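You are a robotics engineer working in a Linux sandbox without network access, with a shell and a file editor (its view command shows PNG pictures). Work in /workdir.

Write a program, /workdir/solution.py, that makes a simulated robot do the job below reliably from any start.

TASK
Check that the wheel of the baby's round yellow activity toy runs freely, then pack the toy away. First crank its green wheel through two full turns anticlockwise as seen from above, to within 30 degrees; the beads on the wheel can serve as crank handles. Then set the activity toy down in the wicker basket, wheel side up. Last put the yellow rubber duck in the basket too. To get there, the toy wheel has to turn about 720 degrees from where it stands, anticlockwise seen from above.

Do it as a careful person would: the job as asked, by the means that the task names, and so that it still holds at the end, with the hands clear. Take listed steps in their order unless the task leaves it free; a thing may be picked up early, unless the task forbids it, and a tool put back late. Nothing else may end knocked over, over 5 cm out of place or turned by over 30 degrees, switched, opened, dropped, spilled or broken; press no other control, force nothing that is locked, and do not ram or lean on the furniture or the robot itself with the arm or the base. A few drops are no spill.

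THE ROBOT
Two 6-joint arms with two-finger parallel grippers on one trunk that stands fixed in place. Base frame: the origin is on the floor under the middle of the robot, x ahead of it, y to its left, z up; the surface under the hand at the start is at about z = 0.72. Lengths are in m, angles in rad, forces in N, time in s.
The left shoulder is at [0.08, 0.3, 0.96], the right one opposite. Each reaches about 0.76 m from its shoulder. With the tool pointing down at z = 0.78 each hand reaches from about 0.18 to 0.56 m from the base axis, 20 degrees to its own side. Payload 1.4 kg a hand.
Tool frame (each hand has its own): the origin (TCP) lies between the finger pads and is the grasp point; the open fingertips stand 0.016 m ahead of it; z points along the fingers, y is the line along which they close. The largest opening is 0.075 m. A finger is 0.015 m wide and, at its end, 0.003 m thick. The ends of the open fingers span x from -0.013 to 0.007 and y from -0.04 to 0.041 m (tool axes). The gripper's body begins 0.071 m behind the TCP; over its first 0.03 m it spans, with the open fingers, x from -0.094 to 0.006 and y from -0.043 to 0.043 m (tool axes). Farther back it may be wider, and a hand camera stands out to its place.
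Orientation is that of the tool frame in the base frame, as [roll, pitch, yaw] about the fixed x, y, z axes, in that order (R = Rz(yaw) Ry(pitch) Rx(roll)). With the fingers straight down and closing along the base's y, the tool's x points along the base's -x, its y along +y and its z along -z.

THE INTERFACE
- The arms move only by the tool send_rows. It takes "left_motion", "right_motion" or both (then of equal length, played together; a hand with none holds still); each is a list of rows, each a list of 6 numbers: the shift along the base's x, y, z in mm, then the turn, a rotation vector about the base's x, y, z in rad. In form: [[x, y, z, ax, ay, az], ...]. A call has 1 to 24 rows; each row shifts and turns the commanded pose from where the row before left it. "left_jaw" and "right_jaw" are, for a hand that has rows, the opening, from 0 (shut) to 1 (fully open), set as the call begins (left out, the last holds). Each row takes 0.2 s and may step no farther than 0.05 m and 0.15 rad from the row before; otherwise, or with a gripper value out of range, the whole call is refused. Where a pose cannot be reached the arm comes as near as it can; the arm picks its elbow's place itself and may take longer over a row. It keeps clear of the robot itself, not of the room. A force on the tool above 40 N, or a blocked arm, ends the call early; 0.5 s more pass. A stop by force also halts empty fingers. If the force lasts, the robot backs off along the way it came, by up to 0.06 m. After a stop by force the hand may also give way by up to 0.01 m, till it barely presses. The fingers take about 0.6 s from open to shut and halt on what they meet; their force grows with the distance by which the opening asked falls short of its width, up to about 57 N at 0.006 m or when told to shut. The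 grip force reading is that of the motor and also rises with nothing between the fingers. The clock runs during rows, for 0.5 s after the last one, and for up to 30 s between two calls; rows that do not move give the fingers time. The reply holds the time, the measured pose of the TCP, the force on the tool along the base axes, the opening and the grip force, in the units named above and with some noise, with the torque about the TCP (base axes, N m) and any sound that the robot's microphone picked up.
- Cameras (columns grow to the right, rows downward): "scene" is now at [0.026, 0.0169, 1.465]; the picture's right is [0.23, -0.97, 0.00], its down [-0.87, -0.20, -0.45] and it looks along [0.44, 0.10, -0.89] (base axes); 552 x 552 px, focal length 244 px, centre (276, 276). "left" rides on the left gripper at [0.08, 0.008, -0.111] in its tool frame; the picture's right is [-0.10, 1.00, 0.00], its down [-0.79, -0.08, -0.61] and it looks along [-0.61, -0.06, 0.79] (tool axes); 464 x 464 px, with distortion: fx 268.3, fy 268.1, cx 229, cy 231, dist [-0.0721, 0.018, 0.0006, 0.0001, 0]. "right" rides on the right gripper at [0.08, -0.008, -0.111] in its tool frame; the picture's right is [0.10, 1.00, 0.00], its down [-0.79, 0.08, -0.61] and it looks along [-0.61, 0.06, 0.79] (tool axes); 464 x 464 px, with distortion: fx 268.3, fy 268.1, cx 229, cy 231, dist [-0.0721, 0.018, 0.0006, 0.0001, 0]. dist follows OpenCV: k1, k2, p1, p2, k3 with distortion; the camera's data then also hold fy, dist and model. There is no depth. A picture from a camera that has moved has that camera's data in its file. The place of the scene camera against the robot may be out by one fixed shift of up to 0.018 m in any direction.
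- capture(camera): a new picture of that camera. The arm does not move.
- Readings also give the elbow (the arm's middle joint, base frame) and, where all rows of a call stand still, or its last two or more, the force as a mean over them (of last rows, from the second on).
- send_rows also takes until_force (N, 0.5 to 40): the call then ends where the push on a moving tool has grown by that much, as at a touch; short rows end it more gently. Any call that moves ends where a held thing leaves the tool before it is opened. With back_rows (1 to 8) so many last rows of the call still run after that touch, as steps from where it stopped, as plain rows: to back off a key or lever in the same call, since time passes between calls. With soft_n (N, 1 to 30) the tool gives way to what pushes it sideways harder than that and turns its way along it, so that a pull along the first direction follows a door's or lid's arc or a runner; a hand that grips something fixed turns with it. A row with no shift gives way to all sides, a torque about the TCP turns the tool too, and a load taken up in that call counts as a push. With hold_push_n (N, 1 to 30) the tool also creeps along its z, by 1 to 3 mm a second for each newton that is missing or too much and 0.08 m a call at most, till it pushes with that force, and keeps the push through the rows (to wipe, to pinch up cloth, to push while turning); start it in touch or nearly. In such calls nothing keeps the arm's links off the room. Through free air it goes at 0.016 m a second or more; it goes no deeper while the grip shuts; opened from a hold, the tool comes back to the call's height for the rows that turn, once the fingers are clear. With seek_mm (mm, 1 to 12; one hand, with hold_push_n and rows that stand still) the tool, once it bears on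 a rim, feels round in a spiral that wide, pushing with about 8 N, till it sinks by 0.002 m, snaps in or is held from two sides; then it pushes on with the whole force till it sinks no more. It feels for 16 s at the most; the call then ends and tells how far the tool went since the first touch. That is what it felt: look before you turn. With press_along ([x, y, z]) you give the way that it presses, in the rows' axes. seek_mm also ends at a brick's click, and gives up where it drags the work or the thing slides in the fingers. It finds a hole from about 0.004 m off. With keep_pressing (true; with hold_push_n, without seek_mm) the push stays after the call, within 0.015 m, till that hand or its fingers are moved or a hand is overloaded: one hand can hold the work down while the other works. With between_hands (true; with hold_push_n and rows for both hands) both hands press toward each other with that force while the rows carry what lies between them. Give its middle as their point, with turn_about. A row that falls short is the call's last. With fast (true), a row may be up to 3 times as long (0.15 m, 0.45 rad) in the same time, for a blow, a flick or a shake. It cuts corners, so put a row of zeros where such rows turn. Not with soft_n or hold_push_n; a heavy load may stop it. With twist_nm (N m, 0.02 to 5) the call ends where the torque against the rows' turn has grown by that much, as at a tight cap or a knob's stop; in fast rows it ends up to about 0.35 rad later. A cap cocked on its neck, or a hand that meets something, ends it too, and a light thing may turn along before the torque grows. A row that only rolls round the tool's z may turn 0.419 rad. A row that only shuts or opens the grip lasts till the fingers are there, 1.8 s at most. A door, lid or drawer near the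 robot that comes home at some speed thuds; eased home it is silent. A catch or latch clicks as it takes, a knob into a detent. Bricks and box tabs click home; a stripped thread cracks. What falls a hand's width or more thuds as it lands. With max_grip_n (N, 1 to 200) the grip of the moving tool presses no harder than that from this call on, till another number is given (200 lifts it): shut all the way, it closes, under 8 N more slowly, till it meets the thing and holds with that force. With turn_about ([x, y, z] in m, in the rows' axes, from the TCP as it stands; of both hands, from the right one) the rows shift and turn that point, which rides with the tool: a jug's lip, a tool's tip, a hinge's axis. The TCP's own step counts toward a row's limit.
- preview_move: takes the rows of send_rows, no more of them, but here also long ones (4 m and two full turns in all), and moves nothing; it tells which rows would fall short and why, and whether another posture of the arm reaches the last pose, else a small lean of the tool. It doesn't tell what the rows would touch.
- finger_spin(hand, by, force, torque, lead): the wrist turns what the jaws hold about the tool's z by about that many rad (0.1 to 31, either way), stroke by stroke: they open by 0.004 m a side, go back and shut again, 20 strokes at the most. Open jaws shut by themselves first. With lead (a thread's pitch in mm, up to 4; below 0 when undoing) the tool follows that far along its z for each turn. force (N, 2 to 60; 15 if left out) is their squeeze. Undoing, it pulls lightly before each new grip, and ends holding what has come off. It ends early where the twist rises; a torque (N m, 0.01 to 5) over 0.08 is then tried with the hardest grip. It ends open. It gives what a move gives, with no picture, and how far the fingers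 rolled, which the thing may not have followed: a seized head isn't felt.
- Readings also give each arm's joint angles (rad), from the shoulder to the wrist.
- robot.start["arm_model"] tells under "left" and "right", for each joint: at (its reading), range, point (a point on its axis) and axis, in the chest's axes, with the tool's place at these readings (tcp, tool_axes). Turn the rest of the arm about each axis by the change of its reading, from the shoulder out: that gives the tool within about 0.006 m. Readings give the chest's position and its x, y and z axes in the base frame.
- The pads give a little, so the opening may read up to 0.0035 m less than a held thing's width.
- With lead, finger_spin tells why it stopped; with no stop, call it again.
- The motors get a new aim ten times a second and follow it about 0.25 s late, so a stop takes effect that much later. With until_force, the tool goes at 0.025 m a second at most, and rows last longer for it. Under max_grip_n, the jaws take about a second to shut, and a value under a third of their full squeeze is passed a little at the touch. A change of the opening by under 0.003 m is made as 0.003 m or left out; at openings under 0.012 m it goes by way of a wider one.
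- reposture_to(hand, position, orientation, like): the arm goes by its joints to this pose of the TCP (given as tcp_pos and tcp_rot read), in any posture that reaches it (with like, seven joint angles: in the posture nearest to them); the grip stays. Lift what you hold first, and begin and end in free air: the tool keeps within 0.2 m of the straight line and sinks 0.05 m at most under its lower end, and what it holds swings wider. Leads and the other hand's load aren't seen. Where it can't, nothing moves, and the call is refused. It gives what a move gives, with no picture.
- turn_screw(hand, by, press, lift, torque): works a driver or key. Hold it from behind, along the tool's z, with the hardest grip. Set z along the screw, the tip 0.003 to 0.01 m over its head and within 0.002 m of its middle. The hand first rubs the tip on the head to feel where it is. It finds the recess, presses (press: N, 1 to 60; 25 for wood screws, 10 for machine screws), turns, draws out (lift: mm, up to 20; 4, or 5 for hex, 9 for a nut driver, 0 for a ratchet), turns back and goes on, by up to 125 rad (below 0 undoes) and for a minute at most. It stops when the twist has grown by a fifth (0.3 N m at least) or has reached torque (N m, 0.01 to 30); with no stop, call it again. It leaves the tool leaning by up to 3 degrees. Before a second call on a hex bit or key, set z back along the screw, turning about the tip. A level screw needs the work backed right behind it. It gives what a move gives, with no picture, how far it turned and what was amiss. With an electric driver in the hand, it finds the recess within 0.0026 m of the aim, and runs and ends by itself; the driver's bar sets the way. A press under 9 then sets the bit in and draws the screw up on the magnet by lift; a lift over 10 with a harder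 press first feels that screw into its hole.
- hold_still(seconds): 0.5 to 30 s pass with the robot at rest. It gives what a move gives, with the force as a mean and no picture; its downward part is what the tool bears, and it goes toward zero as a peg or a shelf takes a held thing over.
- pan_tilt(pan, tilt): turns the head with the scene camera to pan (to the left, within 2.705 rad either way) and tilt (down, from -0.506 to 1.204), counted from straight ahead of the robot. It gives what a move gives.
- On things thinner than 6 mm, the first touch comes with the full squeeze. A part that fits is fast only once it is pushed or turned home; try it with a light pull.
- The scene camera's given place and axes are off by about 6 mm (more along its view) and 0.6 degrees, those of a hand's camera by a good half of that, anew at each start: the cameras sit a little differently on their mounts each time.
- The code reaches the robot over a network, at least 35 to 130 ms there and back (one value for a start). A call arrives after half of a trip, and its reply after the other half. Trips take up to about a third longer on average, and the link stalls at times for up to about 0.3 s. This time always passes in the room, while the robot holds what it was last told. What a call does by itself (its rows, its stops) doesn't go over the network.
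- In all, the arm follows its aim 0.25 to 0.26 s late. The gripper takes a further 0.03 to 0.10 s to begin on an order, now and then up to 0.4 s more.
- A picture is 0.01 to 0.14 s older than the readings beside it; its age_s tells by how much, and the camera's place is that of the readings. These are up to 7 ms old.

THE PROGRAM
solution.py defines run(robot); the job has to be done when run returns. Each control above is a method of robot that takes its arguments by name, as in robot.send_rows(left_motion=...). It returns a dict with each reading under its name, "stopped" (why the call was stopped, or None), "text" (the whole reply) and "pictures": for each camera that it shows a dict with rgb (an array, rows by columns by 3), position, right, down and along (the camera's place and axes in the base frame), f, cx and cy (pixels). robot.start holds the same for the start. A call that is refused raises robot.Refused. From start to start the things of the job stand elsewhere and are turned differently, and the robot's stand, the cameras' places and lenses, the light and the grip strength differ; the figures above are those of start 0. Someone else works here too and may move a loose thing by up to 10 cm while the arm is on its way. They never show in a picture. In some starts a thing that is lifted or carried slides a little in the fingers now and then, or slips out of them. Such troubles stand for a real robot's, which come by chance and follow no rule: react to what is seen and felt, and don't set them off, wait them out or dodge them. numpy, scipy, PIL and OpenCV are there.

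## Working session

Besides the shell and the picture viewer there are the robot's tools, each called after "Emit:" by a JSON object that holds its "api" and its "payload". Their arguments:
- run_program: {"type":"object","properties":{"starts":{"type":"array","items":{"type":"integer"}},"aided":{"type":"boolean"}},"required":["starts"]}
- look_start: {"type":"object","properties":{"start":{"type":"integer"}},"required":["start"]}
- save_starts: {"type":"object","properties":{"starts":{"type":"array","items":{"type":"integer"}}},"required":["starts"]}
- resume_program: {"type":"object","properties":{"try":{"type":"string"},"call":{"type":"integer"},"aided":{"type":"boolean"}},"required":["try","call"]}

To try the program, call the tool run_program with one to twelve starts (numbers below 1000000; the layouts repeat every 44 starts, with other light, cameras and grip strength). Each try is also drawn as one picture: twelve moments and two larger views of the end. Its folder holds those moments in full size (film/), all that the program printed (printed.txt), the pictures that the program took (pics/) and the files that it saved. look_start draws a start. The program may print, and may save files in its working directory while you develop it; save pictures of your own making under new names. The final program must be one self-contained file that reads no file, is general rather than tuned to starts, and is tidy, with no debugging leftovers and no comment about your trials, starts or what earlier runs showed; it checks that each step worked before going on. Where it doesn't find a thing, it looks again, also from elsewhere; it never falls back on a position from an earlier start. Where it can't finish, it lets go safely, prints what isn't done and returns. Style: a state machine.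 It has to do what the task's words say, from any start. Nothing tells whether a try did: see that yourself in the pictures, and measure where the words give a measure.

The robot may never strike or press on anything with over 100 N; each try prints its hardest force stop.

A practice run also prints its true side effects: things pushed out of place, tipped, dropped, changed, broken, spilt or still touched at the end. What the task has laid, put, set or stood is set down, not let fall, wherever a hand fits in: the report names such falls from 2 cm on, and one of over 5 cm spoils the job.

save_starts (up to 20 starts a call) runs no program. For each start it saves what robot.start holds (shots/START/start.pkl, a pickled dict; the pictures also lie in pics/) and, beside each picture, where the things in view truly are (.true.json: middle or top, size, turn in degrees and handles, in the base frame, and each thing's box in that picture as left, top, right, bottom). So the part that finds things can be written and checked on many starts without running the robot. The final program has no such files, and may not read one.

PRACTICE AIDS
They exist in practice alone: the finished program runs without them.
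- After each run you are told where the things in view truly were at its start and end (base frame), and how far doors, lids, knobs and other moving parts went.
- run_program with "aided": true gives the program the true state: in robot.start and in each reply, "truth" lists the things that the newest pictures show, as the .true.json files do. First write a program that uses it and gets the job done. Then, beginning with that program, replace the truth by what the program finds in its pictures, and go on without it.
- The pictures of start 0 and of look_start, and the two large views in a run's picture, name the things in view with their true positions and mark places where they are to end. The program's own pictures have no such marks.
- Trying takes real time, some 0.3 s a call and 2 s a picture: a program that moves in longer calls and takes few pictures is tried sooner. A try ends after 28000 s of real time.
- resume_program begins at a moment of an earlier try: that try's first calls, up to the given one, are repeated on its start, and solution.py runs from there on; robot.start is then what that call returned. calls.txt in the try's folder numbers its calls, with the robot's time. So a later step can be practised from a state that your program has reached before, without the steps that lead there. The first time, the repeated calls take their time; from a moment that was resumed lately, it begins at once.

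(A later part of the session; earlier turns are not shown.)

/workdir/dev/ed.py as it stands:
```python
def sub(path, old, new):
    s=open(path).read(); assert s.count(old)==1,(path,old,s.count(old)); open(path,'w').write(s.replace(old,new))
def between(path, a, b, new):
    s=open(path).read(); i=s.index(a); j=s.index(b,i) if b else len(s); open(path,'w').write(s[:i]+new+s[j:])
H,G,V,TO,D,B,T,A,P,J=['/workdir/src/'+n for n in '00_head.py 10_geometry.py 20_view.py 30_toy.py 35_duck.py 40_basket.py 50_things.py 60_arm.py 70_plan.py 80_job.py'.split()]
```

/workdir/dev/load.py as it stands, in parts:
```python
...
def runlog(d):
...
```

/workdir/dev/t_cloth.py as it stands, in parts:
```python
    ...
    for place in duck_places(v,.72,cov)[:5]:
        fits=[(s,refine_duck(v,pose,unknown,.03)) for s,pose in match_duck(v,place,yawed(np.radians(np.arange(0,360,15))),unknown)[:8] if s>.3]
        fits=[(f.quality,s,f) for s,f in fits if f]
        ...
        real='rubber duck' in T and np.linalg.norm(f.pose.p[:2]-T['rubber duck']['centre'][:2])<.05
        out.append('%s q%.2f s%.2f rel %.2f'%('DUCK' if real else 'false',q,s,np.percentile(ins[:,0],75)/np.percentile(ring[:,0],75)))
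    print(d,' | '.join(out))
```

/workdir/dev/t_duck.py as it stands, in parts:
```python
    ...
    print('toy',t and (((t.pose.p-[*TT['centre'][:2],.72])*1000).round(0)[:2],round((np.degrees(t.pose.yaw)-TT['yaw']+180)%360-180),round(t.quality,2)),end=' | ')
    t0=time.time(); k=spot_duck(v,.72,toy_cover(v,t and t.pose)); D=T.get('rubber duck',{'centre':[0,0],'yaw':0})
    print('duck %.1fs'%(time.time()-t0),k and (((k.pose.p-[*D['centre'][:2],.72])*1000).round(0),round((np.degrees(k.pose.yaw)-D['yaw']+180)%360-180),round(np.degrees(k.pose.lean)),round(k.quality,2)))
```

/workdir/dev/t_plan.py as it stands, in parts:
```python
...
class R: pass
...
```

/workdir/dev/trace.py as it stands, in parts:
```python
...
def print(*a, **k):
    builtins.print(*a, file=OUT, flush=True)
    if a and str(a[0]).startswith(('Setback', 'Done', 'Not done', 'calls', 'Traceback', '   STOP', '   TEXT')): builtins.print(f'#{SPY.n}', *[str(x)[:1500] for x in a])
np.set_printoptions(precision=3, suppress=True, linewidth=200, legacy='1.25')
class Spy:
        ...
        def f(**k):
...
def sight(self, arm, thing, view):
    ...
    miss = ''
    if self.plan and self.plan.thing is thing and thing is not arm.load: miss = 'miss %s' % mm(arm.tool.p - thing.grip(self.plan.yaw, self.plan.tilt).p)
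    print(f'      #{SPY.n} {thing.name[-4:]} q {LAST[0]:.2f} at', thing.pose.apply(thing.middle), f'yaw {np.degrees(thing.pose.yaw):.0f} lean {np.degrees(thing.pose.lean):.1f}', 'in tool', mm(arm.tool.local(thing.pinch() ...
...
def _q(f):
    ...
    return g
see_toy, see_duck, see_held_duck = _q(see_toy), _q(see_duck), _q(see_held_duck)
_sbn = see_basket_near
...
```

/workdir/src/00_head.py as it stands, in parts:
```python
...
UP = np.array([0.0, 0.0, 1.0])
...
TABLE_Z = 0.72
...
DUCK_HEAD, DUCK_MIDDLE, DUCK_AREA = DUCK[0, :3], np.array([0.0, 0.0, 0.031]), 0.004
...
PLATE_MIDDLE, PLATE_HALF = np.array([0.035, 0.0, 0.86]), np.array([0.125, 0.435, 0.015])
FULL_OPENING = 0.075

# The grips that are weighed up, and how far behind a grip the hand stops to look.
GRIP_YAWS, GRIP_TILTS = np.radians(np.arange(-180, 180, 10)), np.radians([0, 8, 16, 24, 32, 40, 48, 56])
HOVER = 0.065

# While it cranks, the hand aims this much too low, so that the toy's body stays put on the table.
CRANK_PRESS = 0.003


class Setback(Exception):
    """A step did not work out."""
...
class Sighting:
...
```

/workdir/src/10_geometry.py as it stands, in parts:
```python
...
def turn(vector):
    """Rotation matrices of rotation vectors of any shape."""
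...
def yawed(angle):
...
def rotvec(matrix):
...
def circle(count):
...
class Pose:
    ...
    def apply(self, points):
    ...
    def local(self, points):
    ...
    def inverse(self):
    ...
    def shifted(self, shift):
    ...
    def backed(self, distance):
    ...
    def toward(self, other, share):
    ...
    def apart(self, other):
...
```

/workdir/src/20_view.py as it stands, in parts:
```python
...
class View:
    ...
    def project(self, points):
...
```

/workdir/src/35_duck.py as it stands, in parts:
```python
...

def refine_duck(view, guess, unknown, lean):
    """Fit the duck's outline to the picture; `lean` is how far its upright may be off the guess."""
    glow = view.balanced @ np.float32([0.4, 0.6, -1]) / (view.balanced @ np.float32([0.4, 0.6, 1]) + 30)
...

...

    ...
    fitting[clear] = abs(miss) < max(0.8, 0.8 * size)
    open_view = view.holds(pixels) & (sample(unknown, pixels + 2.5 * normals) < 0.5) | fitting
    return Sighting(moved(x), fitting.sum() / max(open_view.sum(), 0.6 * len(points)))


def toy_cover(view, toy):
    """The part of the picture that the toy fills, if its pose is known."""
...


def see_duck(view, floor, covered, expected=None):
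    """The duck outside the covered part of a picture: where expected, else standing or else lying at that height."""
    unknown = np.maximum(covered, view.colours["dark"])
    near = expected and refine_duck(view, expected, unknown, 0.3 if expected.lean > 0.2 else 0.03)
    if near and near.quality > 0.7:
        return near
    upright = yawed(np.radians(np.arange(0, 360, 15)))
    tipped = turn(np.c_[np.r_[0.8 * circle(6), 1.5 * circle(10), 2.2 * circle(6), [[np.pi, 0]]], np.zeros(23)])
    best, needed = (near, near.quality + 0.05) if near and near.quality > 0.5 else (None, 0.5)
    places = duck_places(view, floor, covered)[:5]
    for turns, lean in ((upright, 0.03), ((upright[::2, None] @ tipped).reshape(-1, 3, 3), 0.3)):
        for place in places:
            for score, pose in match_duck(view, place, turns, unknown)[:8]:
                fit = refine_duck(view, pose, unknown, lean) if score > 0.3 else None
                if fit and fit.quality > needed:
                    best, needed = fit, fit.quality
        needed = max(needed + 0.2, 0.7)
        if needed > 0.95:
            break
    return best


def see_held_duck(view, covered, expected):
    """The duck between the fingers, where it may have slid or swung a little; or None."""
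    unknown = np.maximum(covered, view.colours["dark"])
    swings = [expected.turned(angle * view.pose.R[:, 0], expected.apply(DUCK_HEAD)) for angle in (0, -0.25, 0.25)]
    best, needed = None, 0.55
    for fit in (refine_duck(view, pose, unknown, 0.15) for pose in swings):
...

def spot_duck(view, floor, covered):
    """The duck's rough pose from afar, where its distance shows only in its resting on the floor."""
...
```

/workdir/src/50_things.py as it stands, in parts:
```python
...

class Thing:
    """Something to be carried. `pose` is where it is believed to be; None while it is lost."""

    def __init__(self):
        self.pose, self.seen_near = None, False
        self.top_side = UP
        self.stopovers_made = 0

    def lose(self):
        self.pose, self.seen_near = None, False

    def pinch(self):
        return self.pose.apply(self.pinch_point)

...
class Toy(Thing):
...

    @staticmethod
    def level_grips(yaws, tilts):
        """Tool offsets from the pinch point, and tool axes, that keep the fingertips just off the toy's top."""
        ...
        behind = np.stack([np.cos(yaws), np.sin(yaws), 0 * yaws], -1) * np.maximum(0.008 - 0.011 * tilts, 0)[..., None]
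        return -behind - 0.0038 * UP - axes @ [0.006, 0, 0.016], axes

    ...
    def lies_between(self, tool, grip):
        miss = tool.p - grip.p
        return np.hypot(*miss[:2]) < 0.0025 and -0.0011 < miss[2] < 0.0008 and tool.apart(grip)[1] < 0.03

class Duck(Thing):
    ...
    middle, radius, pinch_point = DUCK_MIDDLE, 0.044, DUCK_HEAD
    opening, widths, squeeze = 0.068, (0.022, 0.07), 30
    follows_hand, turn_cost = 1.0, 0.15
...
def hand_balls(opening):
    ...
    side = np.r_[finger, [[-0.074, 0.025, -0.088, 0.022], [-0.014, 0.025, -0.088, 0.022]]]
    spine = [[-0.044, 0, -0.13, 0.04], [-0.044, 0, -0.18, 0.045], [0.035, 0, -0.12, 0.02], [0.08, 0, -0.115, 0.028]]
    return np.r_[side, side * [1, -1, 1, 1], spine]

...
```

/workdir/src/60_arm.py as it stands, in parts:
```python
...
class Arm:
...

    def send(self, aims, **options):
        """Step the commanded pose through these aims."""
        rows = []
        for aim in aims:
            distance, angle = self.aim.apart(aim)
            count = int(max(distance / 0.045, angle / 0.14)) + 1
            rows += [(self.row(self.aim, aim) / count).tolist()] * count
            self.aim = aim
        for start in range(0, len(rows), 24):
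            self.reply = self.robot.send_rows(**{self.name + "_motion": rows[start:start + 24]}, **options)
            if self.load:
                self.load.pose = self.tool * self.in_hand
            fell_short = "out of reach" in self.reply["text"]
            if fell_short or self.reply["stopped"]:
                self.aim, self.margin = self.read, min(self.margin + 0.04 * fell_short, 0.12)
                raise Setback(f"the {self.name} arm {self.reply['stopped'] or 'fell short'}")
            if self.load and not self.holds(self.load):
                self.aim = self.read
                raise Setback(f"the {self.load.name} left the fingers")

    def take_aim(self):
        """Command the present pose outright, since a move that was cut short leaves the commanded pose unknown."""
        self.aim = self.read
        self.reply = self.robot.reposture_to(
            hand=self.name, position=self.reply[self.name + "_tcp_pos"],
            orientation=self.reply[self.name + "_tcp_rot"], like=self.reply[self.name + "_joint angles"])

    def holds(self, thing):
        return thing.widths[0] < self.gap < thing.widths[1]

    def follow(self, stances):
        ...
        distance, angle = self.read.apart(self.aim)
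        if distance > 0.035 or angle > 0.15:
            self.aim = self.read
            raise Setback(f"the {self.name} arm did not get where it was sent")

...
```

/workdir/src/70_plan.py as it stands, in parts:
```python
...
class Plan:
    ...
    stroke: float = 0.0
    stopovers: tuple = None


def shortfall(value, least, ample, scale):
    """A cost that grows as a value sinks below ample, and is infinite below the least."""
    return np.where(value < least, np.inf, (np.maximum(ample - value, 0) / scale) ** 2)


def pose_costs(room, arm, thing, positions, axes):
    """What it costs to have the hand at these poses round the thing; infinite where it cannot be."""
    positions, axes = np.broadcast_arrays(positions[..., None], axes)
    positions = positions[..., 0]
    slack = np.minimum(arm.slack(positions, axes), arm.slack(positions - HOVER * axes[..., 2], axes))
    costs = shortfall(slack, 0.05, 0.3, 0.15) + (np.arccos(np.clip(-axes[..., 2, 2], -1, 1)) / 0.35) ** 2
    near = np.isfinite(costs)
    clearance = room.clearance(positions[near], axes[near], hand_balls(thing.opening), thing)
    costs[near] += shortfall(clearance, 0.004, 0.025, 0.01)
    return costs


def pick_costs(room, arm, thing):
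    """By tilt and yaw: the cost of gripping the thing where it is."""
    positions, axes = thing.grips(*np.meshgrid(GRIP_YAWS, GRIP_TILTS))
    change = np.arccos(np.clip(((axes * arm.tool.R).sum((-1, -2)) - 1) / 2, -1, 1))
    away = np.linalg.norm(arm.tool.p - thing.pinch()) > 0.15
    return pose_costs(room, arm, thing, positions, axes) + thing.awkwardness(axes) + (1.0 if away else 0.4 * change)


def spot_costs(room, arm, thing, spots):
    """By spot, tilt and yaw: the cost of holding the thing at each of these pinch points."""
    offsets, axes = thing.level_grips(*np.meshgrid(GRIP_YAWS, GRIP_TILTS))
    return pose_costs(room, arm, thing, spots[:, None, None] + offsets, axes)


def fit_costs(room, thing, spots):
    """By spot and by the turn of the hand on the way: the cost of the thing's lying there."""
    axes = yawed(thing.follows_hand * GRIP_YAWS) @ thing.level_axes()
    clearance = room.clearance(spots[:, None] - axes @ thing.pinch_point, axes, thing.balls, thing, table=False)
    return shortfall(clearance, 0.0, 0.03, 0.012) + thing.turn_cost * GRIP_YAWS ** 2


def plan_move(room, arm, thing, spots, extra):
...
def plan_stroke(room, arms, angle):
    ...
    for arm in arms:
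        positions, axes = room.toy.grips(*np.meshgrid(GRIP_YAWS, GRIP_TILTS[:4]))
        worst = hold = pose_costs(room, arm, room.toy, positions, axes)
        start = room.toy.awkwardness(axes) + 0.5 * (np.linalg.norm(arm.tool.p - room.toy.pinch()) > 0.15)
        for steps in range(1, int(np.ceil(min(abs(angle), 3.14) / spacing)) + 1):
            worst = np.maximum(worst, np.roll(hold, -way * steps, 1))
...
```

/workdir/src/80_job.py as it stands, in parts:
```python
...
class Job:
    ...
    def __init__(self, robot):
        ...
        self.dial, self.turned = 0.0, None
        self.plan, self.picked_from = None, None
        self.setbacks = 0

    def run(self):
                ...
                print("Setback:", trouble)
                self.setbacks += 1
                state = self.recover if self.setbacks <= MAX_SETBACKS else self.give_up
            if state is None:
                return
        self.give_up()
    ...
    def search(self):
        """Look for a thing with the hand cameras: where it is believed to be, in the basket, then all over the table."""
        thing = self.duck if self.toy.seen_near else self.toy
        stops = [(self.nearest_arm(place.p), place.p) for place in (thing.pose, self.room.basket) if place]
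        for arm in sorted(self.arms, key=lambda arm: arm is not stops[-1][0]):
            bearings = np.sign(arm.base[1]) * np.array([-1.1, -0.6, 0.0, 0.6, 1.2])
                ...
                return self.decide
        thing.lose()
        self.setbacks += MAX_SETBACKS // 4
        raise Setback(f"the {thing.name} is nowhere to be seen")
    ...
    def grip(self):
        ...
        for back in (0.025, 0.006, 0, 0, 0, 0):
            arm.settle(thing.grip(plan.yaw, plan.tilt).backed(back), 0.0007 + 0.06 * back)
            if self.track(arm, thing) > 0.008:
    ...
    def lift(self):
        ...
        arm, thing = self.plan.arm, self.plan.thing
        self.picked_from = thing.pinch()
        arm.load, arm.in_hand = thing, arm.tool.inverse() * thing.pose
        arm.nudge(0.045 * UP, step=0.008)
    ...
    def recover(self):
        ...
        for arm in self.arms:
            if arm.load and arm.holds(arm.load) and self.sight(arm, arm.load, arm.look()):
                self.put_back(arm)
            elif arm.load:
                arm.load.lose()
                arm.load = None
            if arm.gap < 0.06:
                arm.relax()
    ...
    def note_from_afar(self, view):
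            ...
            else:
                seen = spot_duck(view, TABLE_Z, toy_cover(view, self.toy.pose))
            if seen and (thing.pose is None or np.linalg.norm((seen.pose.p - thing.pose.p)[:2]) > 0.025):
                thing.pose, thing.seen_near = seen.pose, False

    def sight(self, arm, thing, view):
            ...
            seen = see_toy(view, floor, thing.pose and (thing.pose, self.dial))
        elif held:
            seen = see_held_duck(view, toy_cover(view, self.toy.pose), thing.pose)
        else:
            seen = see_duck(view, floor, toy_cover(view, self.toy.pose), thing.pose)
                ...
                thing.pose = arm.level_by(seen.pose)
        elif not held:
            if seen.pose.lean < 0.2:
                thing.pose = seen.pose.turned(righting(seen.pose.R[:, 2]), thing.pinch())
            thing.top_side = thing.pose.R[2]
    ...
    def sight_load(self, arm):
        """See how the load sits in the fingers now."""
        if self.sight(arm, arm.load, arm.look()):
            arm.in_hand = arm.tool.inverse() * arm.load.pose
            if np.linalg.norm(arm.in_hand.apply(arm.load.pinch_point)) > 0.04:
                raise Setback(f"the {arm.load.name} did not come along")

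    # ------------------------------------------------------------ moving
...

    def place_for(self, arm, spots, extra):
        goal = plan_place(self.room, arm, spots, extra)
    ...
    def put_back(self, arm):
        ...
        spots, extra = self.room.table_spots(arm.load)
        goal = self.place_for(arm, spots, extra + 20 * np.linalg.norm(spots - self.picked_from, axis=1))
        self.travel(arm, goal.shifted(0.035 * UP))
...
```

View /workdir/view/a.png

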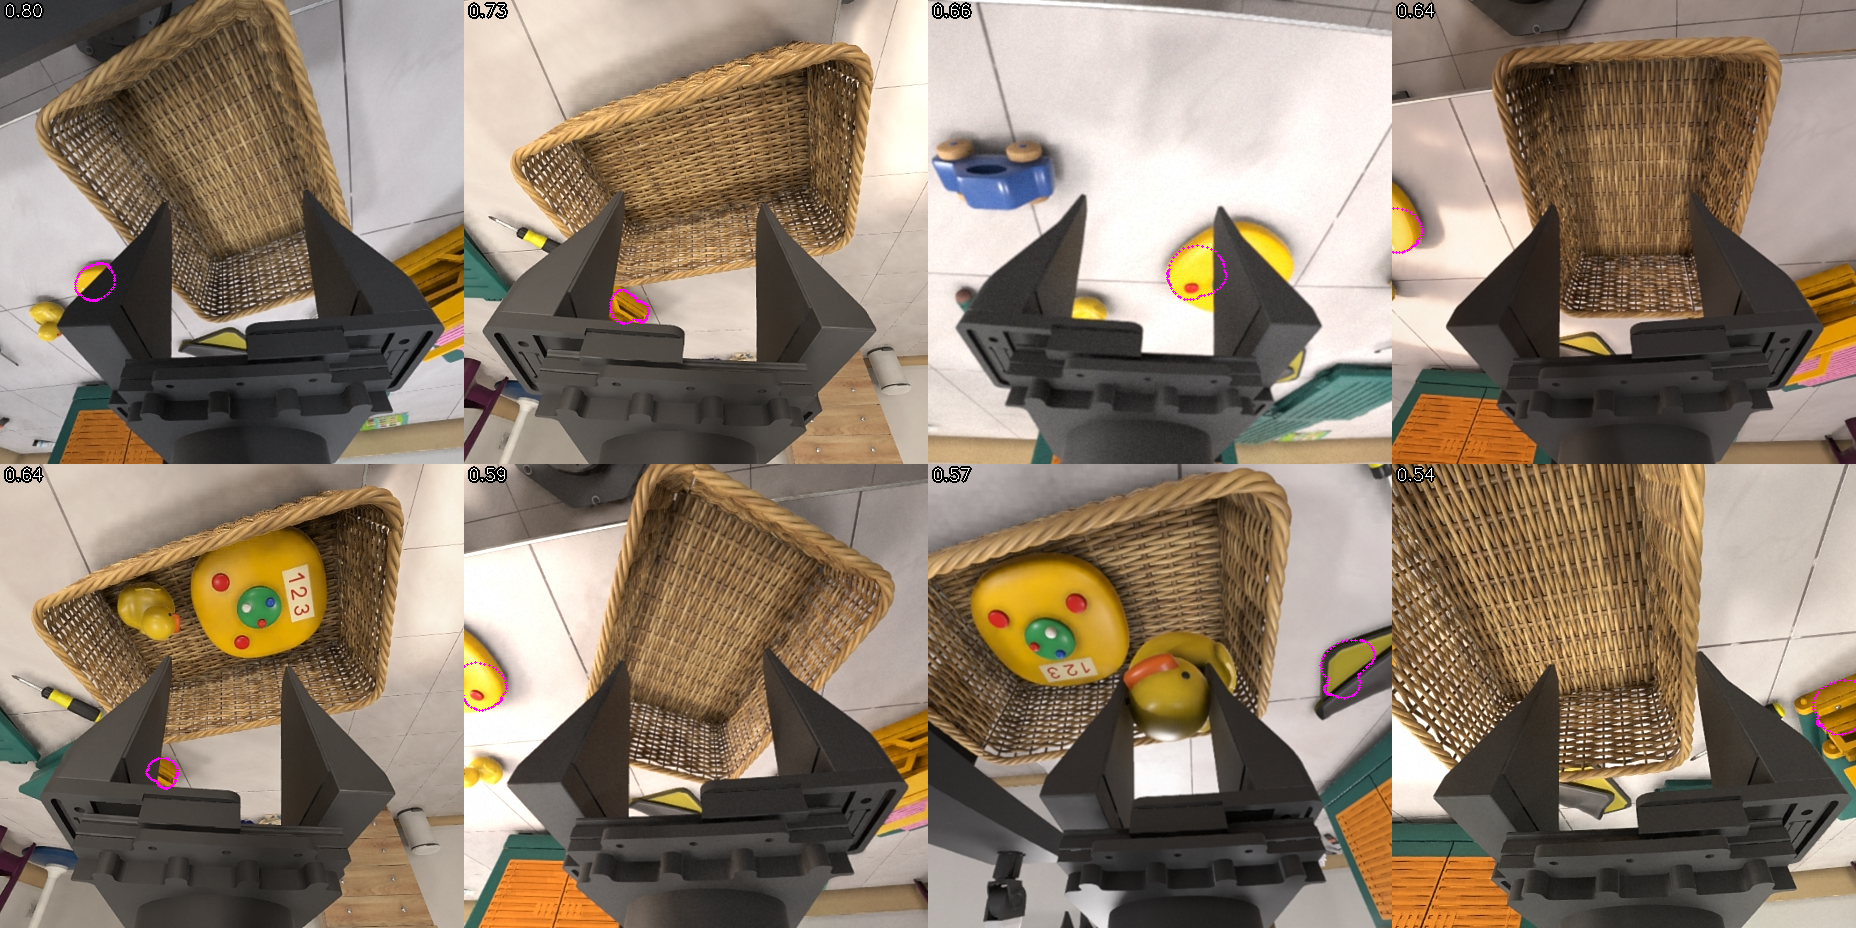

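```bash
cd /workdir && python3 - <<'EOF'
exec(open('dev/ed.py').read())
sub(D,'''def refine_duck(view, guess, unknown, lean):
    """Fit the duck's outline to the picture; `lean` is how far its upright may be off the guess."""''',
'''def refine_duck(view, guess, clear_of, lean):
    """Fit the duck's outline; it is not missed where `clear_of` is 0. `lean` is how far its upright may be off."""''')
between(D,"    open_view = view.holds(pixels)","def toy_cover",'''    open_view = (sample(clear_of - 1, pixels + 2.5 * normals) > -0.5) | fitting
    return Sighting(moved(x), fitting.sum() / max(open_view.sum(), 0.6 * len(points)))


''')
EOF
grep -n "def see_duck" -A22 src/35_duck.py >/dev/null
python3 - <<'EOF'
exec(open('/workdir/dev/ed.py').read())
sub(D,'''def refine_duck(view, guess, clear_of, lean):
    """Fit the duck's outline; it is not missed where `clear_of` is 0. `lean` is how far its upright may be off."""''',
'''def refine_duck(view, guess, hidden, lean):
    """Fit the duck's outline, which need not show where the picture is `hidden`; `lean` is the doubt of its upright."""''')
sub(D,"(sample(clear_of - 1, pixels + 2.5 * normals) > -0.5) | fitting","(sample(hidden, pixels + 2.5 * normals) < 0.5) | fitting")
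between(D,"def see_duck(","def spot_duck",'''def see_duck(view, floor, covered, expected=None):
    """The duck outside the covered part of a picture: where expected, else standing or else lying at that height.

    Only where it is expected may the robot's dark fingers hide a part of it, since other yellow things lie about.
    """
    unknown = np.maximum(covered, view.colours["dark"])
    near = expected and refine_duck(view, expected, unknown, 0.3 if expected.lean > 0.2 else 0.03)
    if near and near.quality > 0.7:
        return near
    upright = yawed(np.radians(np.arange(0, 360, 15)))
    tipped = turn(np.c_[np.r_[0.8 * circle(6), 1.5 * circle(10), 2.2 * circle(6), [[np.pi, 0]]], np.zeros(23)])
    best, needed = (near, near.quality + 0.05) if near and near.quality > 0.5 else (None, 0.5)
    places = duck_places(view, floor, covered)[:5]
    for turns, lean in ((upright, 0.03), ((upright[::2, None] @ tipped).reshape(-1, 3, 3), 0.3)):
        for place in places:
            hidden = unknown if expected and np.linalg.norm(place - expected.apply(DUCK_MIDDLE)) < 0.04 else covered
            for score, pose in match_duck(view, place, turns, unknown)[:8]:
                fit = refine_duck(view, pose, hidden, lean) if score > 0.3 else None
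                if fit and fit.quality > needed:
                    best, needed = fit, fit.quality
        needed = max(needed + 0.2, 0.7)
        if needed > 0.95:
            break
    return best


''')
sub('/workdir/dev/t_cloth.py',"refine_duck(v,pose,unknown,.03)","refine_duck(v,pose,cov,.03)")
EOF
python3 dev/t_cloth.py > /tmp/c.txt & python3 dev/t_false.py; wait; cat /tmp/c.txt
```

```text
189
009_start12 false q0.32 s0.38 rel 1.10 | DUCK q0.94 s0.68 rel 1.13 | false q0.61 s0.40 rel 0.79
009_start14 DUCK q0.97 s0.65 rel 0.89 | false q0.61 s0.45 rel 0.79
009_start18 false q0.32 s0.35 rel 0.93 | DUCK q0.97 s0.59 rel 1.03 | false q0.68 s0.45 rel 0.83
009_start4 DUCK q0.97 s0.68 rel 1.01 | false q0.71 s0.42 rel 0.80
010_start2 DUCK q0.96 s0.70 rel 1.02 | false q0.72 s0.43 rel 0.81 | false q0.36 s0.31 rel 0.66
010_start3 DUCK q0.97 s0.66 rel 1.13 | false q0.58 s0.42 rel 0.79
010_start4 DUCK q0.97 s0.71 rel 1.01 | false q0.71 s0.42 rel 0.80
010_start5 false q0.58 s0.30 rel 0.98 | false q0.65 s0.49 rel 0.80 | DUCK q0.96 s0.51 rel 1.05
010_start6 DUCK q0.82 s0.57 rel 1.01 | false q0.62 s0.46 rel 0.81
010_start8 DUCK q0.99 s0.62 rel 0.92 | false q0.56 s0.40 rel 0.79
011_start0 DUCK q0.95 s0.66 rel 1.10 | false q0.62 s0.45 rel 0.79 | false q0.49 s0.30 rel 1.12
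011_start10 DUCK q0.84 s0.65 rel 0.95 | false q0.66 s0.43 rel 0.85
011_start11 false q0.60 s0.39 rel 0.79 | DUCK q0.76 s0.63 rel 0.89
011_start13 false q0.42 s0.30 rel 1.13 | DUCK q1.00 s0.69 rel 0.94 | false q0.66 s0.37 rel 0.80
011_start15 DUCK q0.95 s0.65 rel 1.08 | false q0.66 s0.41 rel 0.80
011_start17 false q0.37 s0.35 rel 0.98 | DUCK q1.00 s0.68 rel 0.94 | false q0.60 s0.35 rel 0.80
011_start19 false q0.47 s0.37 rel 0.96 | DUCK q0.95 s0.66 rel 1.02 | false q0.56 s0.37 rel 0.79
012_start44 false q0.46 s0.37 rel 0.95 | DUCK q0.96 s0.68 rel 1.08 | false q0.58 s0.41 rel 0.79
012_start45 DUCK q0.95 s0.65 rel 1.04 | false q0.55 s0.39 rel 0.80
012_start46 DUCK q0.96 s0.62 rel 1.09 | false q0.67 s0.41 rel 0.77
012_start47 DUCK q0.98 s0.63 rel 0.95 | false q0.68 s0.49 rel 0.99
012_start48 DUCK q0.97 s0.65 rel 1.06 | false q0.69 s0.34 rel 0.78
012_start49 DUCK q0.96 s0.61 rel 1.08 | false q0.64 s0.40 rel 0.78
012_start50 DUCK q0.92 s0.68 rel 1.00 | false q0.66 s0.46 rel 0.82
012_start51 false q0.67 s0.52 rel 0.88 | DUCK q0.69 s0.33 rel 1.00
012_start52 DUCK q0.90 s0.62 rel 0.84 | false q0.61 s0.39 rel 0.77
012_start53 DUCK q0.49 s0.34 rel 0.88 | false q0.61 s0.44 rel 0.78
012_start54 DUCK q0.90 s0.66 rel 0.94 | false q0.55 s0.46 rel 0.83
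012_start55 false q0.35 s0.38 rel 0.98 | DUCK q0.92 s0.61 rel 0.88 | false q0.62 s0.49 rel 0.85 | false q0.48 s0.34 rel 1.07
```

```bash
cd /workdir && python3 - <<'EOF'
exec(open('/workdir/dev/ed.py').read())
sub('/workdir/dev/t_cloth.py',"        out.append('%s q%.2f s%.2f rel %.2f'%('DUCK' if real else 'false',q,s,np.percentile(ins[:,0],75)/np.percentile(ring[:,0],75)))",
"""        pts,ah=duck_outline(f.pose.local(v.pose.p)); px=v.project(f.pose.apply(pts)); nn=outward(px,v.project(f.pose.apply(ah)))
        if q>.45: out.append('%s q%.2f pale %.2f %.2f'%('DUCK' if real else 'false',q,sample(v.colours['pale'],px+2*nn).mean(),sample(v.colours['pale'],px+3.5*nn).mean()))""")
EOF
python3 dev/t_cloth.py
```

```text
009_start12 DUCK q0.94 pale 0.96 0.98 | false q0.61 pale 0.37 0.46
009_start14 DUCK q0.97 pale 0.97 0.94 | false q0.61 pale 0.39 0.43
009_start18 DUCK q0.97 pale 0.95 0.98 | false q0.68 pale 0.35 0.45
009_start4 DUCK q0.97 pale 0.98 0.99 | false q0.71 pale 0.47 0.47
010_start2 DUCK q0.96 pale 0.95 0.96 | false q0.72 pale 0.40 0.47
010_start3 DUCK q0.97 pale 0.96 0.97 | false q0.58 pale 0.30 0.47
010_start4 DUCK q0.97 pale 0.99 0.99 | false q0.71 pale 0.46 0.47
010_start5 false q0.58 pale 0.07 0.15 | false q0.65 pale 0.40 0.43 | DUCK q0.96 pale 0.94 0.95
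010_start6 DUCK q0.82 pale 0.98 0.99 | false q0.62 pale 0.47 0.51
010_start8 DUCK q0.99 pale 0.98 0.99 | false q0.56 pale 0.32 0.45
011_start0 DUCK q0.95 pale 0.94 0.95 | false q0.62 pale 0.35 0.44 | false q0.49 pale 0.37 0.45
011_start10 DUCK q0.84 pale 0.97 1.00 | false q0.66 pale 0.52 0.52
011_start11 false q0.60 pale 0.43 0.48 | DUCK q0.76 pale 0.99 0.99
011_start13 DUCK q1.00 pale 1.00 0.99 | false q0.66 pale 0.41 0.47
011_start15 DUCK q0.95 pale 0.94 0.95 | false q0.66 pale 0.34 0.46
011_start17 DUCK q1.00 pale 0.96 0.97 | false q0.60 pale 0.44 0.49
011_start19 false q0.47 pale 0.11 0.13 | DUCK q0.95 pale 0.94 0.99 | false q0.56 pale 0.40 0.49
012_start44 false q0.46 pale 0.06 0.06 | DUCK q0.96 pale 0.94 0.95 | false q0.58 pale 0.29 0.42
012_start45 DUCK q0.95 pale 0.95 0.96 | false q0.55 pale 0.33 0.44
012_start46 DUCK q0.96 pale 0.95 0.95 | false q0.67 pale 0.38 0.46
012_start47 DUCK q0.98 pale 0.96 0.99 | false q0.68 pale 0.56 0.65
012_start48 DUCK q0.97 pale 0.97 0.99 | false q0.69 pale 0.40 0.46
012_start49 DUCK q0.96 pale 0.96 0.97 | false q0.64 pale 0.35 0.42
012_start50 DUCK q0.92 pale 0.94 0.95 | false q0.66 pale 0.45 0.49
012_start51 false q0.67 pale 0.54 0.59 | DUCK q0.69 pale 0.99 0.99
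012_start52 DUCK q0.90 pale 0.94 0.99 | false q0.61 pale 0.33 0.45
012_start53 DUCK q0.49 pale 0.83 0.85 | false q0.61 pale 0.46 0.53
012_start54 DUCK q0.90 pale 0.97 1.00 | false q0.55 pale 0.41 0.55
012_start55 DUCK q0.92 pale 0.99 1.00 | false q0.62 pale 0.38 0.46 | false q0.48 pale 0.30 0.37
```

```bash
cd /workdir && python3 - <<'EOF'
exec(open('/workdir/dev/ed.py').read())
between(D,"def spot_duck(",None,'''def spot_duck(view, covered):
    """The duck's rough pose from afar, where it is known by its standing free on the pale table."""
    patches = np.uint8(duck_colours(view) * (1 - covered) > 0)
    count, labels = cv2.connectedComponents(patches)
    rings = cv2.dilate(np.uint16(labels), np.ones((7, 7))) * (1 - cv2.dilate(patches, np.ones((3, 3))))
    pale = np.bincount(rings.ravel(), np.maximum(view.colours["pale"], covered).ravel(), count)
    hemmed_in = pale < 0.6 * np.bincount(rings.ravel(), minlength=count)
    seen = see_duck(view, TABLE_Z, np.maximum(covered, hemmed_in[labels] * patches))
    if seen:
        middle = seen.pose.apply(DUCK_MIDDLE)
        seen.pose = seen.pose.shifted(view.on_level(view.project(middle), TABLE_Z + duck_depth(seen.pose.R)) - middle)
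    return seen


''')
sub(J,"spot_duck(view, TABLE_Z, toy_cover","spot_duck(view, toy_cover")
sub('/workdir/dev/t_duck.py',"spot_duck(v,.72,","spot_duck(v,")
EOF
cat > dev/t_spot.py <<'EOF'
exec(open('/workdir/dev/load.py').read())
E=[]
for d in sorted(os.listdir('runs')):
    if d<(sys.argv[1] if sys.argv[1:] else '009'): continue
    start,log,V=runlog(d); T={}
    for n,r in enumerate([start]+[l[2] for l in log]):
        T.update({t['name']:t for t in r.get('truth',[]) or [] if 'top' not in t})
        p=(r.get('pictures') or {}).get('scene')
        if p is None or n<12 or n%2 or 'rubber duck' not in T or T['rubber duck']['centre'][2]>.762: continue
        v=View(p); t=spot_toy(v,.72); k=spot_duck(v,toy_cover(v,t and t.pose))
        e=k and 1000*np.linalg.norm(k.pose.p[:2]-T['rubber duck']['centre'][:2]); E.append(e)
        if k is None or e>40 or k.quality<.7 or k.pose.lean>.2: print(d,n,k and (round(e),round(k.quality,2),round(np.degrees(k.pose.lean))),T['rubber duck']['centre'])
print(len(E))
EOF
time python3 dev/t_spot.py
```

```text
012_start51 12 (15, np.float64(0.69), 0) [0.58, -0.268, 0.758]
012_start51 174 (15, np.float64(0.7), 1) [0.58, -0.268, 0.758]
012_start51 206 (15, np.float64(0.67), 1) [0.58, -0.268, 0.758]
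012_start51 224 (480, np.float64(0.65), 1) [0.58, -0.268, 0.758]
012_start51 240 (15, np.float64(0.69), 0) [0.58, -0.268, 0.758]
012_start53 12 None [0.172, -0.528, 0.758]
012_start53 96 None [0.172, -0.528, 0.758]
012_start53 146 None [0.172, -0.528, 0.758]
012_start53 164 None [0.172, -0.528, 0.758]
012_start53 182 None [0.172, -0.528, 0.758]
012_start53 200 None [0.172, -0.528, 0.758]
012_start53 218 None [0.172, -0.528, 0.758]
012_start53 236 None [0.172, -0.528, 0.758]
012_start53 254 None [0.172, -0.528, 0.758]
126
real	0m35.319s
user	0m34.738s
sys	0m0.831s
```

```bash
cd /workdir && python3 - <<'EOF'
exec(open('/workdir/dev/ed.py').read())
sub(D,"pale < 0.6 * np.bincount","pale < 0.7 * np.bincount")
# head
sub(H,'''# While it cranks, the hand aims this much too low, so that the toy's body stays put on the table.
CRANK_PRESS = 0.003
''','''# To keep the toy's body still while cranking, the fingertips grip higher than for carrying and bear down on the wheel.
CRANK_RISE, CRANK_PRESS = 0.0011, 0.003
''')
sub(H,"FULL_OPENING = 0.075\n","HAND_CAMERA, FULL_OPENING = np.array([0.08, 0.0, -0.111]), 0.075\n")
# things
between(T,"class Thing:","    def pinch(self)",'''class Thing:
    """Something to be carried. `pose` is where it is believed to be; None while it is lost."""

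    def __init__(self):
        self.pose, self.seen_near = None, False
        self.top_side = UP
        self.stopovers_made = 0
        self.missed_at, self.failed_grips = [], []

    def lose(self):
        self.pose, self.seen_near = None, False

''')
sub(T,"-behind - 0.0038 * UP","-behind - 0.0036 * UP")
sub(T,"-0.0011 < miss[2] < 0.0008","abs(miss[2]) < 0.0008")
sub(T,"0.068, (0.022, 0.07), 30","0.068, (0.028, 0.07), 30")
sub(T,"    spine = [[-0.044, 0, -0.13, 0.04], [-0.044, 0, -0.18, 0.045], [0.035, 0, -0.12, 0.02], [0.08, 0, -0.115, 0.028]]\n    return np.r_[side, side * [1, -1, 1, 1], spine]",
"    spine = [[-0.044, 0, -0.13, 0.04], [-0.044, 0, -0.18, 0.045], [-0.044, 0, -0.24, 0.04]]\n    return np.r_[side, side * [1, -1, 1, 1], spine, [[0.035, 0, -0.12, 0.02], [*HAND_CAMERA, 0.03]]]")
# arm
between(A,"    def send(self","    def take_aim",'''    def send(self, aims, **options):
        """Step the commanded pose through these aims."""
        steps = []
        for first, last in zip([self.aim] + aims, aims):
            distance, angle = first.apart(last)
            count = int(max(distance / 0.045, angle / 0.14)) + 1
            steps += [first.toward(last, (k + 1) / count) for k in range(count)]
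        for start in range(0, len(steps), 24):
            batch = steps[start:start + 24]
            self.reply = self.robot.send_rows(**self.motion(batch), **options)
            self.aim = self.read if self.reply["stopped"] else batch[-1]
            self.check_load()
            if self.reply["stopped"]:
                raise Setback(f"the {self.name} arm {self.reply['stopped']}")
            if "out of reach" in self.reply["text"]:
                self.margin = min(self.margin + 0.04, 0.12)
                self.take_aim()
                raise Setback(f"the {self.name} arm fell short")

    def check_load(self):
        """Carry the load's believed pose along, and notice if the fingers have closed on nothing."""
        thing = self.load
        if thing and self.holds(thing):
            thing.pose = self.tool * self.in_hand
        elif thing:
            self.load = None
            thing.lose()
            raise Setback(f"the {thing.name} slipped out of the {self.name} hand")

''')
between(A,"    @staticmethod\n    def row(","    def send(self",'''    def motion(self, aims):
        """The rows that lead the commanded pose through these aims, under their argument's name."""
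        return {self.name + "_motion": [np.r_[1000 * (last.p - first.p), rotvec(last.R @ first.R.T)].tolist()
                                        for first, last in zip([self.aim] + aims, aims)]}

    def can_follow(self, stances):
        """Ask the robot whether it reaches these stances in turn."""
        aims = self.aims(stances[::-1][::len(stances) // 24 + 1][::-1])
        return "fall short" not in self.robot.preview_move(**self.motion(aims))["text"]

''')
sub(A,'''        if distance > 0.035 or angle > 0.15:
            self.aim = self.read
''','''        if distance > 0.035 or angle > 0.15:
            self.relax()
''')
# plan
sub(P,'''    stopovers: tuple = None

''','''    stopovers: tuple = None

    def grip(self):
        return self.thing.grip(self.yaw, self.tilt).shifted(CRANK_RISE * UP * bool(self.stroke))

''')
between(P,"def pose_costs(","def spot_costs(",'''def pose_costs(room, arm, thing, positions, axes):
    """What it costs to have the hand at these poses round the thing, and just behind them; infinite if it cannot be."""
    positions, axes = np.broadcast_arrays(positions[..., None], axes)
    ends = [positions[..., 0] - back * axes[..., 2] for back in (0, HOVER)]
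    slack = np.minimum(*(arm.slack(end, axes) for end in ends))
    costs = shortfall(slack, 0.05, 0.3, 0.15) + (np.arccos(np.clip(-axes[..., 2, 2], -1, 1)) / 0.35) ** 2
    near = np.isfinite(costs)
    clearance = np.minimum(*(room.clearance(end[near], axes[near], hand_balls(thing.opening), thing) for end in ends))
    costs[near] += shortfall(clearance, 0.004, 0.025, 0.01)
    return costs


def entry_costs(room, arm, thing, positions, axes):
    """What it costs to close in on the thing for these grips: the camera must see it, and what has failed is shunned."""
    cameras = positions + axes @ (HAND_CAMERA - HOVER * UP)
    shares = np.linspace(0.1, 0.9, 9)
    sight_lines = cameras[..., None, :] + shares[:, None] * (thing.pinch() - cameras)[..., None, :]
    costs = shortfall((room.basket_distance(sight_lines) - 0.03 * shares).min(-1), -1, 0, 0.007)
    for failed_arm, failed in thing.failed_grips:
        if failed_arm is arm and np.linalg.norm(failed.p - thing.pinch()) < 0.04:
            costs += 4 * np.exp(-((axes - failed.R) ** 2).sum((-1, -2)) / 0.4)
    return costs + thing.awkwardness(axes) + 0.5 * (np.linalg.norm(arm.tool.p - thing.pinch()) > 0.15)


def pick_costs(room, arm, thing):
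    """By tilt and yaw: the cost of gripping the thing where it is."""
    grips = thing.grips(*np.meshgrid(GRIP_YAWS, GRIP_TILTS))
    change = np.arccos(np.clip(((grips[1] * arm.tool.R).sum((-1, -2)) - 1) / 2, -1, 1))
    away = np.linalg.norm(arm.tool.p - thing.pinch()) > 0.15
    return pose_costs(room, arm, thing, *grips) + entry_costs(room, arm, thing, *grips) + (0.5 if away else 0.4 * change)


''')
sub(P,'''        positions, axes = room.toy.grips(*np.meshgrid(GRIP_YAWS, GRIP_TILTS[:4]))
        worst = hold = pose_costs(room, arm, room.toy, positions, axes)
        start = room.toy.awkwardness(axes) + 0.5 * (np.linalg.norm(arm.tool.p - room.toy.pinch()) > 0.15)
''','''        grips = room.toy.grips(*np.meshgrid(GRIP_YAWS, GRIP_TILTS[:4]))
        worst = hold = pose_costs(room, arm, room.toy, *grips)
        start = entry_costs(room, arm, room.toy, *grips)
''')
# job
s=open(J).read()
s=s.replace("thing.grip(plan.yaw, plan.tilt)","plan.grip()").replace("thing.grip(self.plan.yaw, self.plan.tilt)","self.plan.grip()")
open(J,'w').write(s)
sub(J,'''                self.setbacks += 1
                state =''','''                self.setbacks += 1
                if state in (self.approach, self.grip, self.crank):
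                    self.plan.thing.failed_grips.append((self.plan.arm, self.tried))
                state =''')
sub(J,"        self.plan, self.picked_from = None, None\n","        self.plan, self.tried = None, None\n")
sub(J,"        self.travel(arm, self.plan.grip().backed(HOVER))\n","        self.tried = self.plan.grip()\n        self.travel(arm, self.tried.backed(HOVER))\n")
sub(J,"        self.picked_from = thing.pinch()\n","")
sub(J,"spots - self.picked_from","spots - self.tried.p")
sub(J,"        stops = [(self.nearest_arm(place.p), place.p) for place in (thing.pose, self.room.basket) if place]\n",
"        places = ([thing.pose.p] if thing.pose else thing.missed_at[-1:]) + [self.room.basket.p]\n        stops = [(self.nearest_arm(place), place) for place in places]\n")
sub(J,'''"""Look for a thing with the hand cameras: where it is believed to be, in the basket, then all over the table."""''','''"""Look for a thing with the hand cameras: where it seemed to be, in the basket, then all over the table."""''')
sub(J,'''            if arm.load and arm.holds(arm.load) and self.sight(arm, arm.load, arm.look()):
                self.put_back(arm)
            elif arm.load:
                arm.load.lose()
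                arm.load = None
''','''            if arm.load:
                self.put_back(arm)
''')
sub(J,'''            if seen and (thing.pose is None or np.linalg.norm((seen.pose.p - thing.pose.p)[:2]) > 0.025):
''','''            known = thing.missed_at + ([thing.pose.p] if thing.pose else [])
            if seen and all(np.linalg.norm((seen.pose.p - place)[:2]) > 0.025 for place in known):
''')
sub(J,'''        elif held:
            seen = see_held_duck(view, toy_cover(view, self.toy.pose), thing.pose)
''','')
sub(J,"        elif not held:\n            if seen.pose.lean","        else:\n            if seen.pose.lean")
sub(J,'''            thing.lose()
            raise Setback(f"the {thing.name} is not in view")''','''            thing.missed_at.append(thing.pose.p)
            thing.lose()
            raise Setback(f"the {thing.name} is not in view")''')
sub(J,'''        """See how the load sits in the fingers now."""
        if self.sight(arm, arm.load, arm.look()):
            arm.in_hand = arm.tool.inverse() * arm.load.pose
            if np.linalg.norm(arm.in_hand.apply(arm.load.pinch_point)) > 0.04:
                raise Setback(f"the {arm.load.name} did not come along")
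''','''        """See how the toy hangs in the fingers now, since it swivels on its wheel; the duck sits as it was gripped."""
        if arm.load is self.toy and self.sight(arm, self.toy, arm.look()):
            arm.in_hand = arm.tool.inverse() * self.toy.pose
''')
sub(J,"        arm.in_hand = arm.tool.inverse() * arm.load.pose\n        spots, extra","        spots, extra")
sub('/workdir/dev/trace.py',"see_toy, see_duck, see_held_duck = _q(see_toy), _q(see_duck), _q(see_held_duck)","see_toy, see_duck = _q(see_toy), _q(see_duck)")
sub('/workdir/dev/trace.py',"thing.grip(self.plan.yaw, self.plan.tilt).p","self.plan.grip().p")
sub('/workdir/dev/trace.py',"('Setback', 'Done', 'Not done', 'calls', 'Traceback', '   STOP', '   TEXT')","('Setback', 'Done', 'Not done', 'calls', 'Traceback')")
EOF
cat dev/t_plan.py; python3 dev/t_spot.py 012
```

```text
exec(open('/workdir/dev/load.py').read())
class R: pass
def tp(t): return Pose([*t['centre'][:2],.72],yawed(np.radians(t['yaw'])))
def show(p): return 'none' if p is None or np.isinf(p.cost) else '%s c%.1f yaw%.0f tilt%.0f %s'%(p.arm.name[0],p.cost,np.degrees(wrap(p.yaw-p.arm.bearing(p.thing.pinch()))),np.degrees(p.tilt),'stroke %.0f'%np.degrees(p.stroke) if p.stroke else 'STOP' if p.stopovers else 'in')
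for i in map(int,sys.argv[1:]) if sys.argv[1:] else range(20):
    r=R(); r.start=pickle.load(open(f'shots/{i}/start.pkl','rb')); T=truth(i)
    if 'rubber duck' not in T: continue
    arms=[Arm(r,h) for h in ('left','right')]; room=Room(); room.move_basket(tp(T['wicker basket'])); room.toy.pose=tp(T['baby activity toy']); room.duck.pose=tp(T['rubber duck'])
    room.map_clutter(View(r.start['pictures']['scene'])); room.note_footprints(); t0=time.time()
    print(i,'crank:',show(plan_stroke(room,arms,12.)),end='')
    for th in (room.toy,room.duck):
        print('\n    ',th.name,end=': ')
        for k in range(3):
            p=plan_packing(room,arms,th); print(show(p),end=' ')
            if np.isinf(p.cost): break
            a=p.arm; g=th.grip(p.yaw,p.tilt); a.load=th; a.in_hand=g.inverse()*th.pose
            q=plan_place(room,a,*(p.stopovers or (room.basket_spots(th),0.))); th.pose=q*a.in_hand; a.load=None
            print('->',(th.pose.p if p.stopovers else room.basket.local(th.pose.p))[:2].round(3),'clr %.3f slack %.2f'%(room.clearance(q.p,q.R,hand_balls(th.opening),th),a.slack(q.p,q.R)),end=' | ')
            room.note_footprints()
            if not p.stopovers: break
    print(' %.1fs'%(time.time()-t0))
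012_start51 12 (15, np.float64(0.69), 0) [0.58, -0.268, 0.758]
012_start51 174 (15, np.float64(0.7), 1) [0.58, -0.268, 0.758]
012_start51 206 (15, np.float64(0.67), 1) [0.58, -0.268, 0.758]
012_start51 224 (16, np.float64(0.64), 0) [0.58, -0.268, 0.758]
012_start51 240 (15, np.float64(0.69), 0) [0.58, -0.268, 0.758]
012_start53 12 None [0.172, -0.528, 0.758]
012_start53 96 None [0.172, -0.528, 0.758]
012_start53 146 None [0.172, -0.528, 0.758]
012_start53 164 None [0.172, -0.528, 0.758]
012_start53 182 None [0.172, -0.528, 0.758]
012_start53 200 None [0.172, -0.528, 0.758]
012_start53 218 None [0.172, -0.528, 0.758]
012_start53 236 None [0.172, -0.528, 0.758]
012_start53 254 None [0.172, -0.528, 0.758]
60
```

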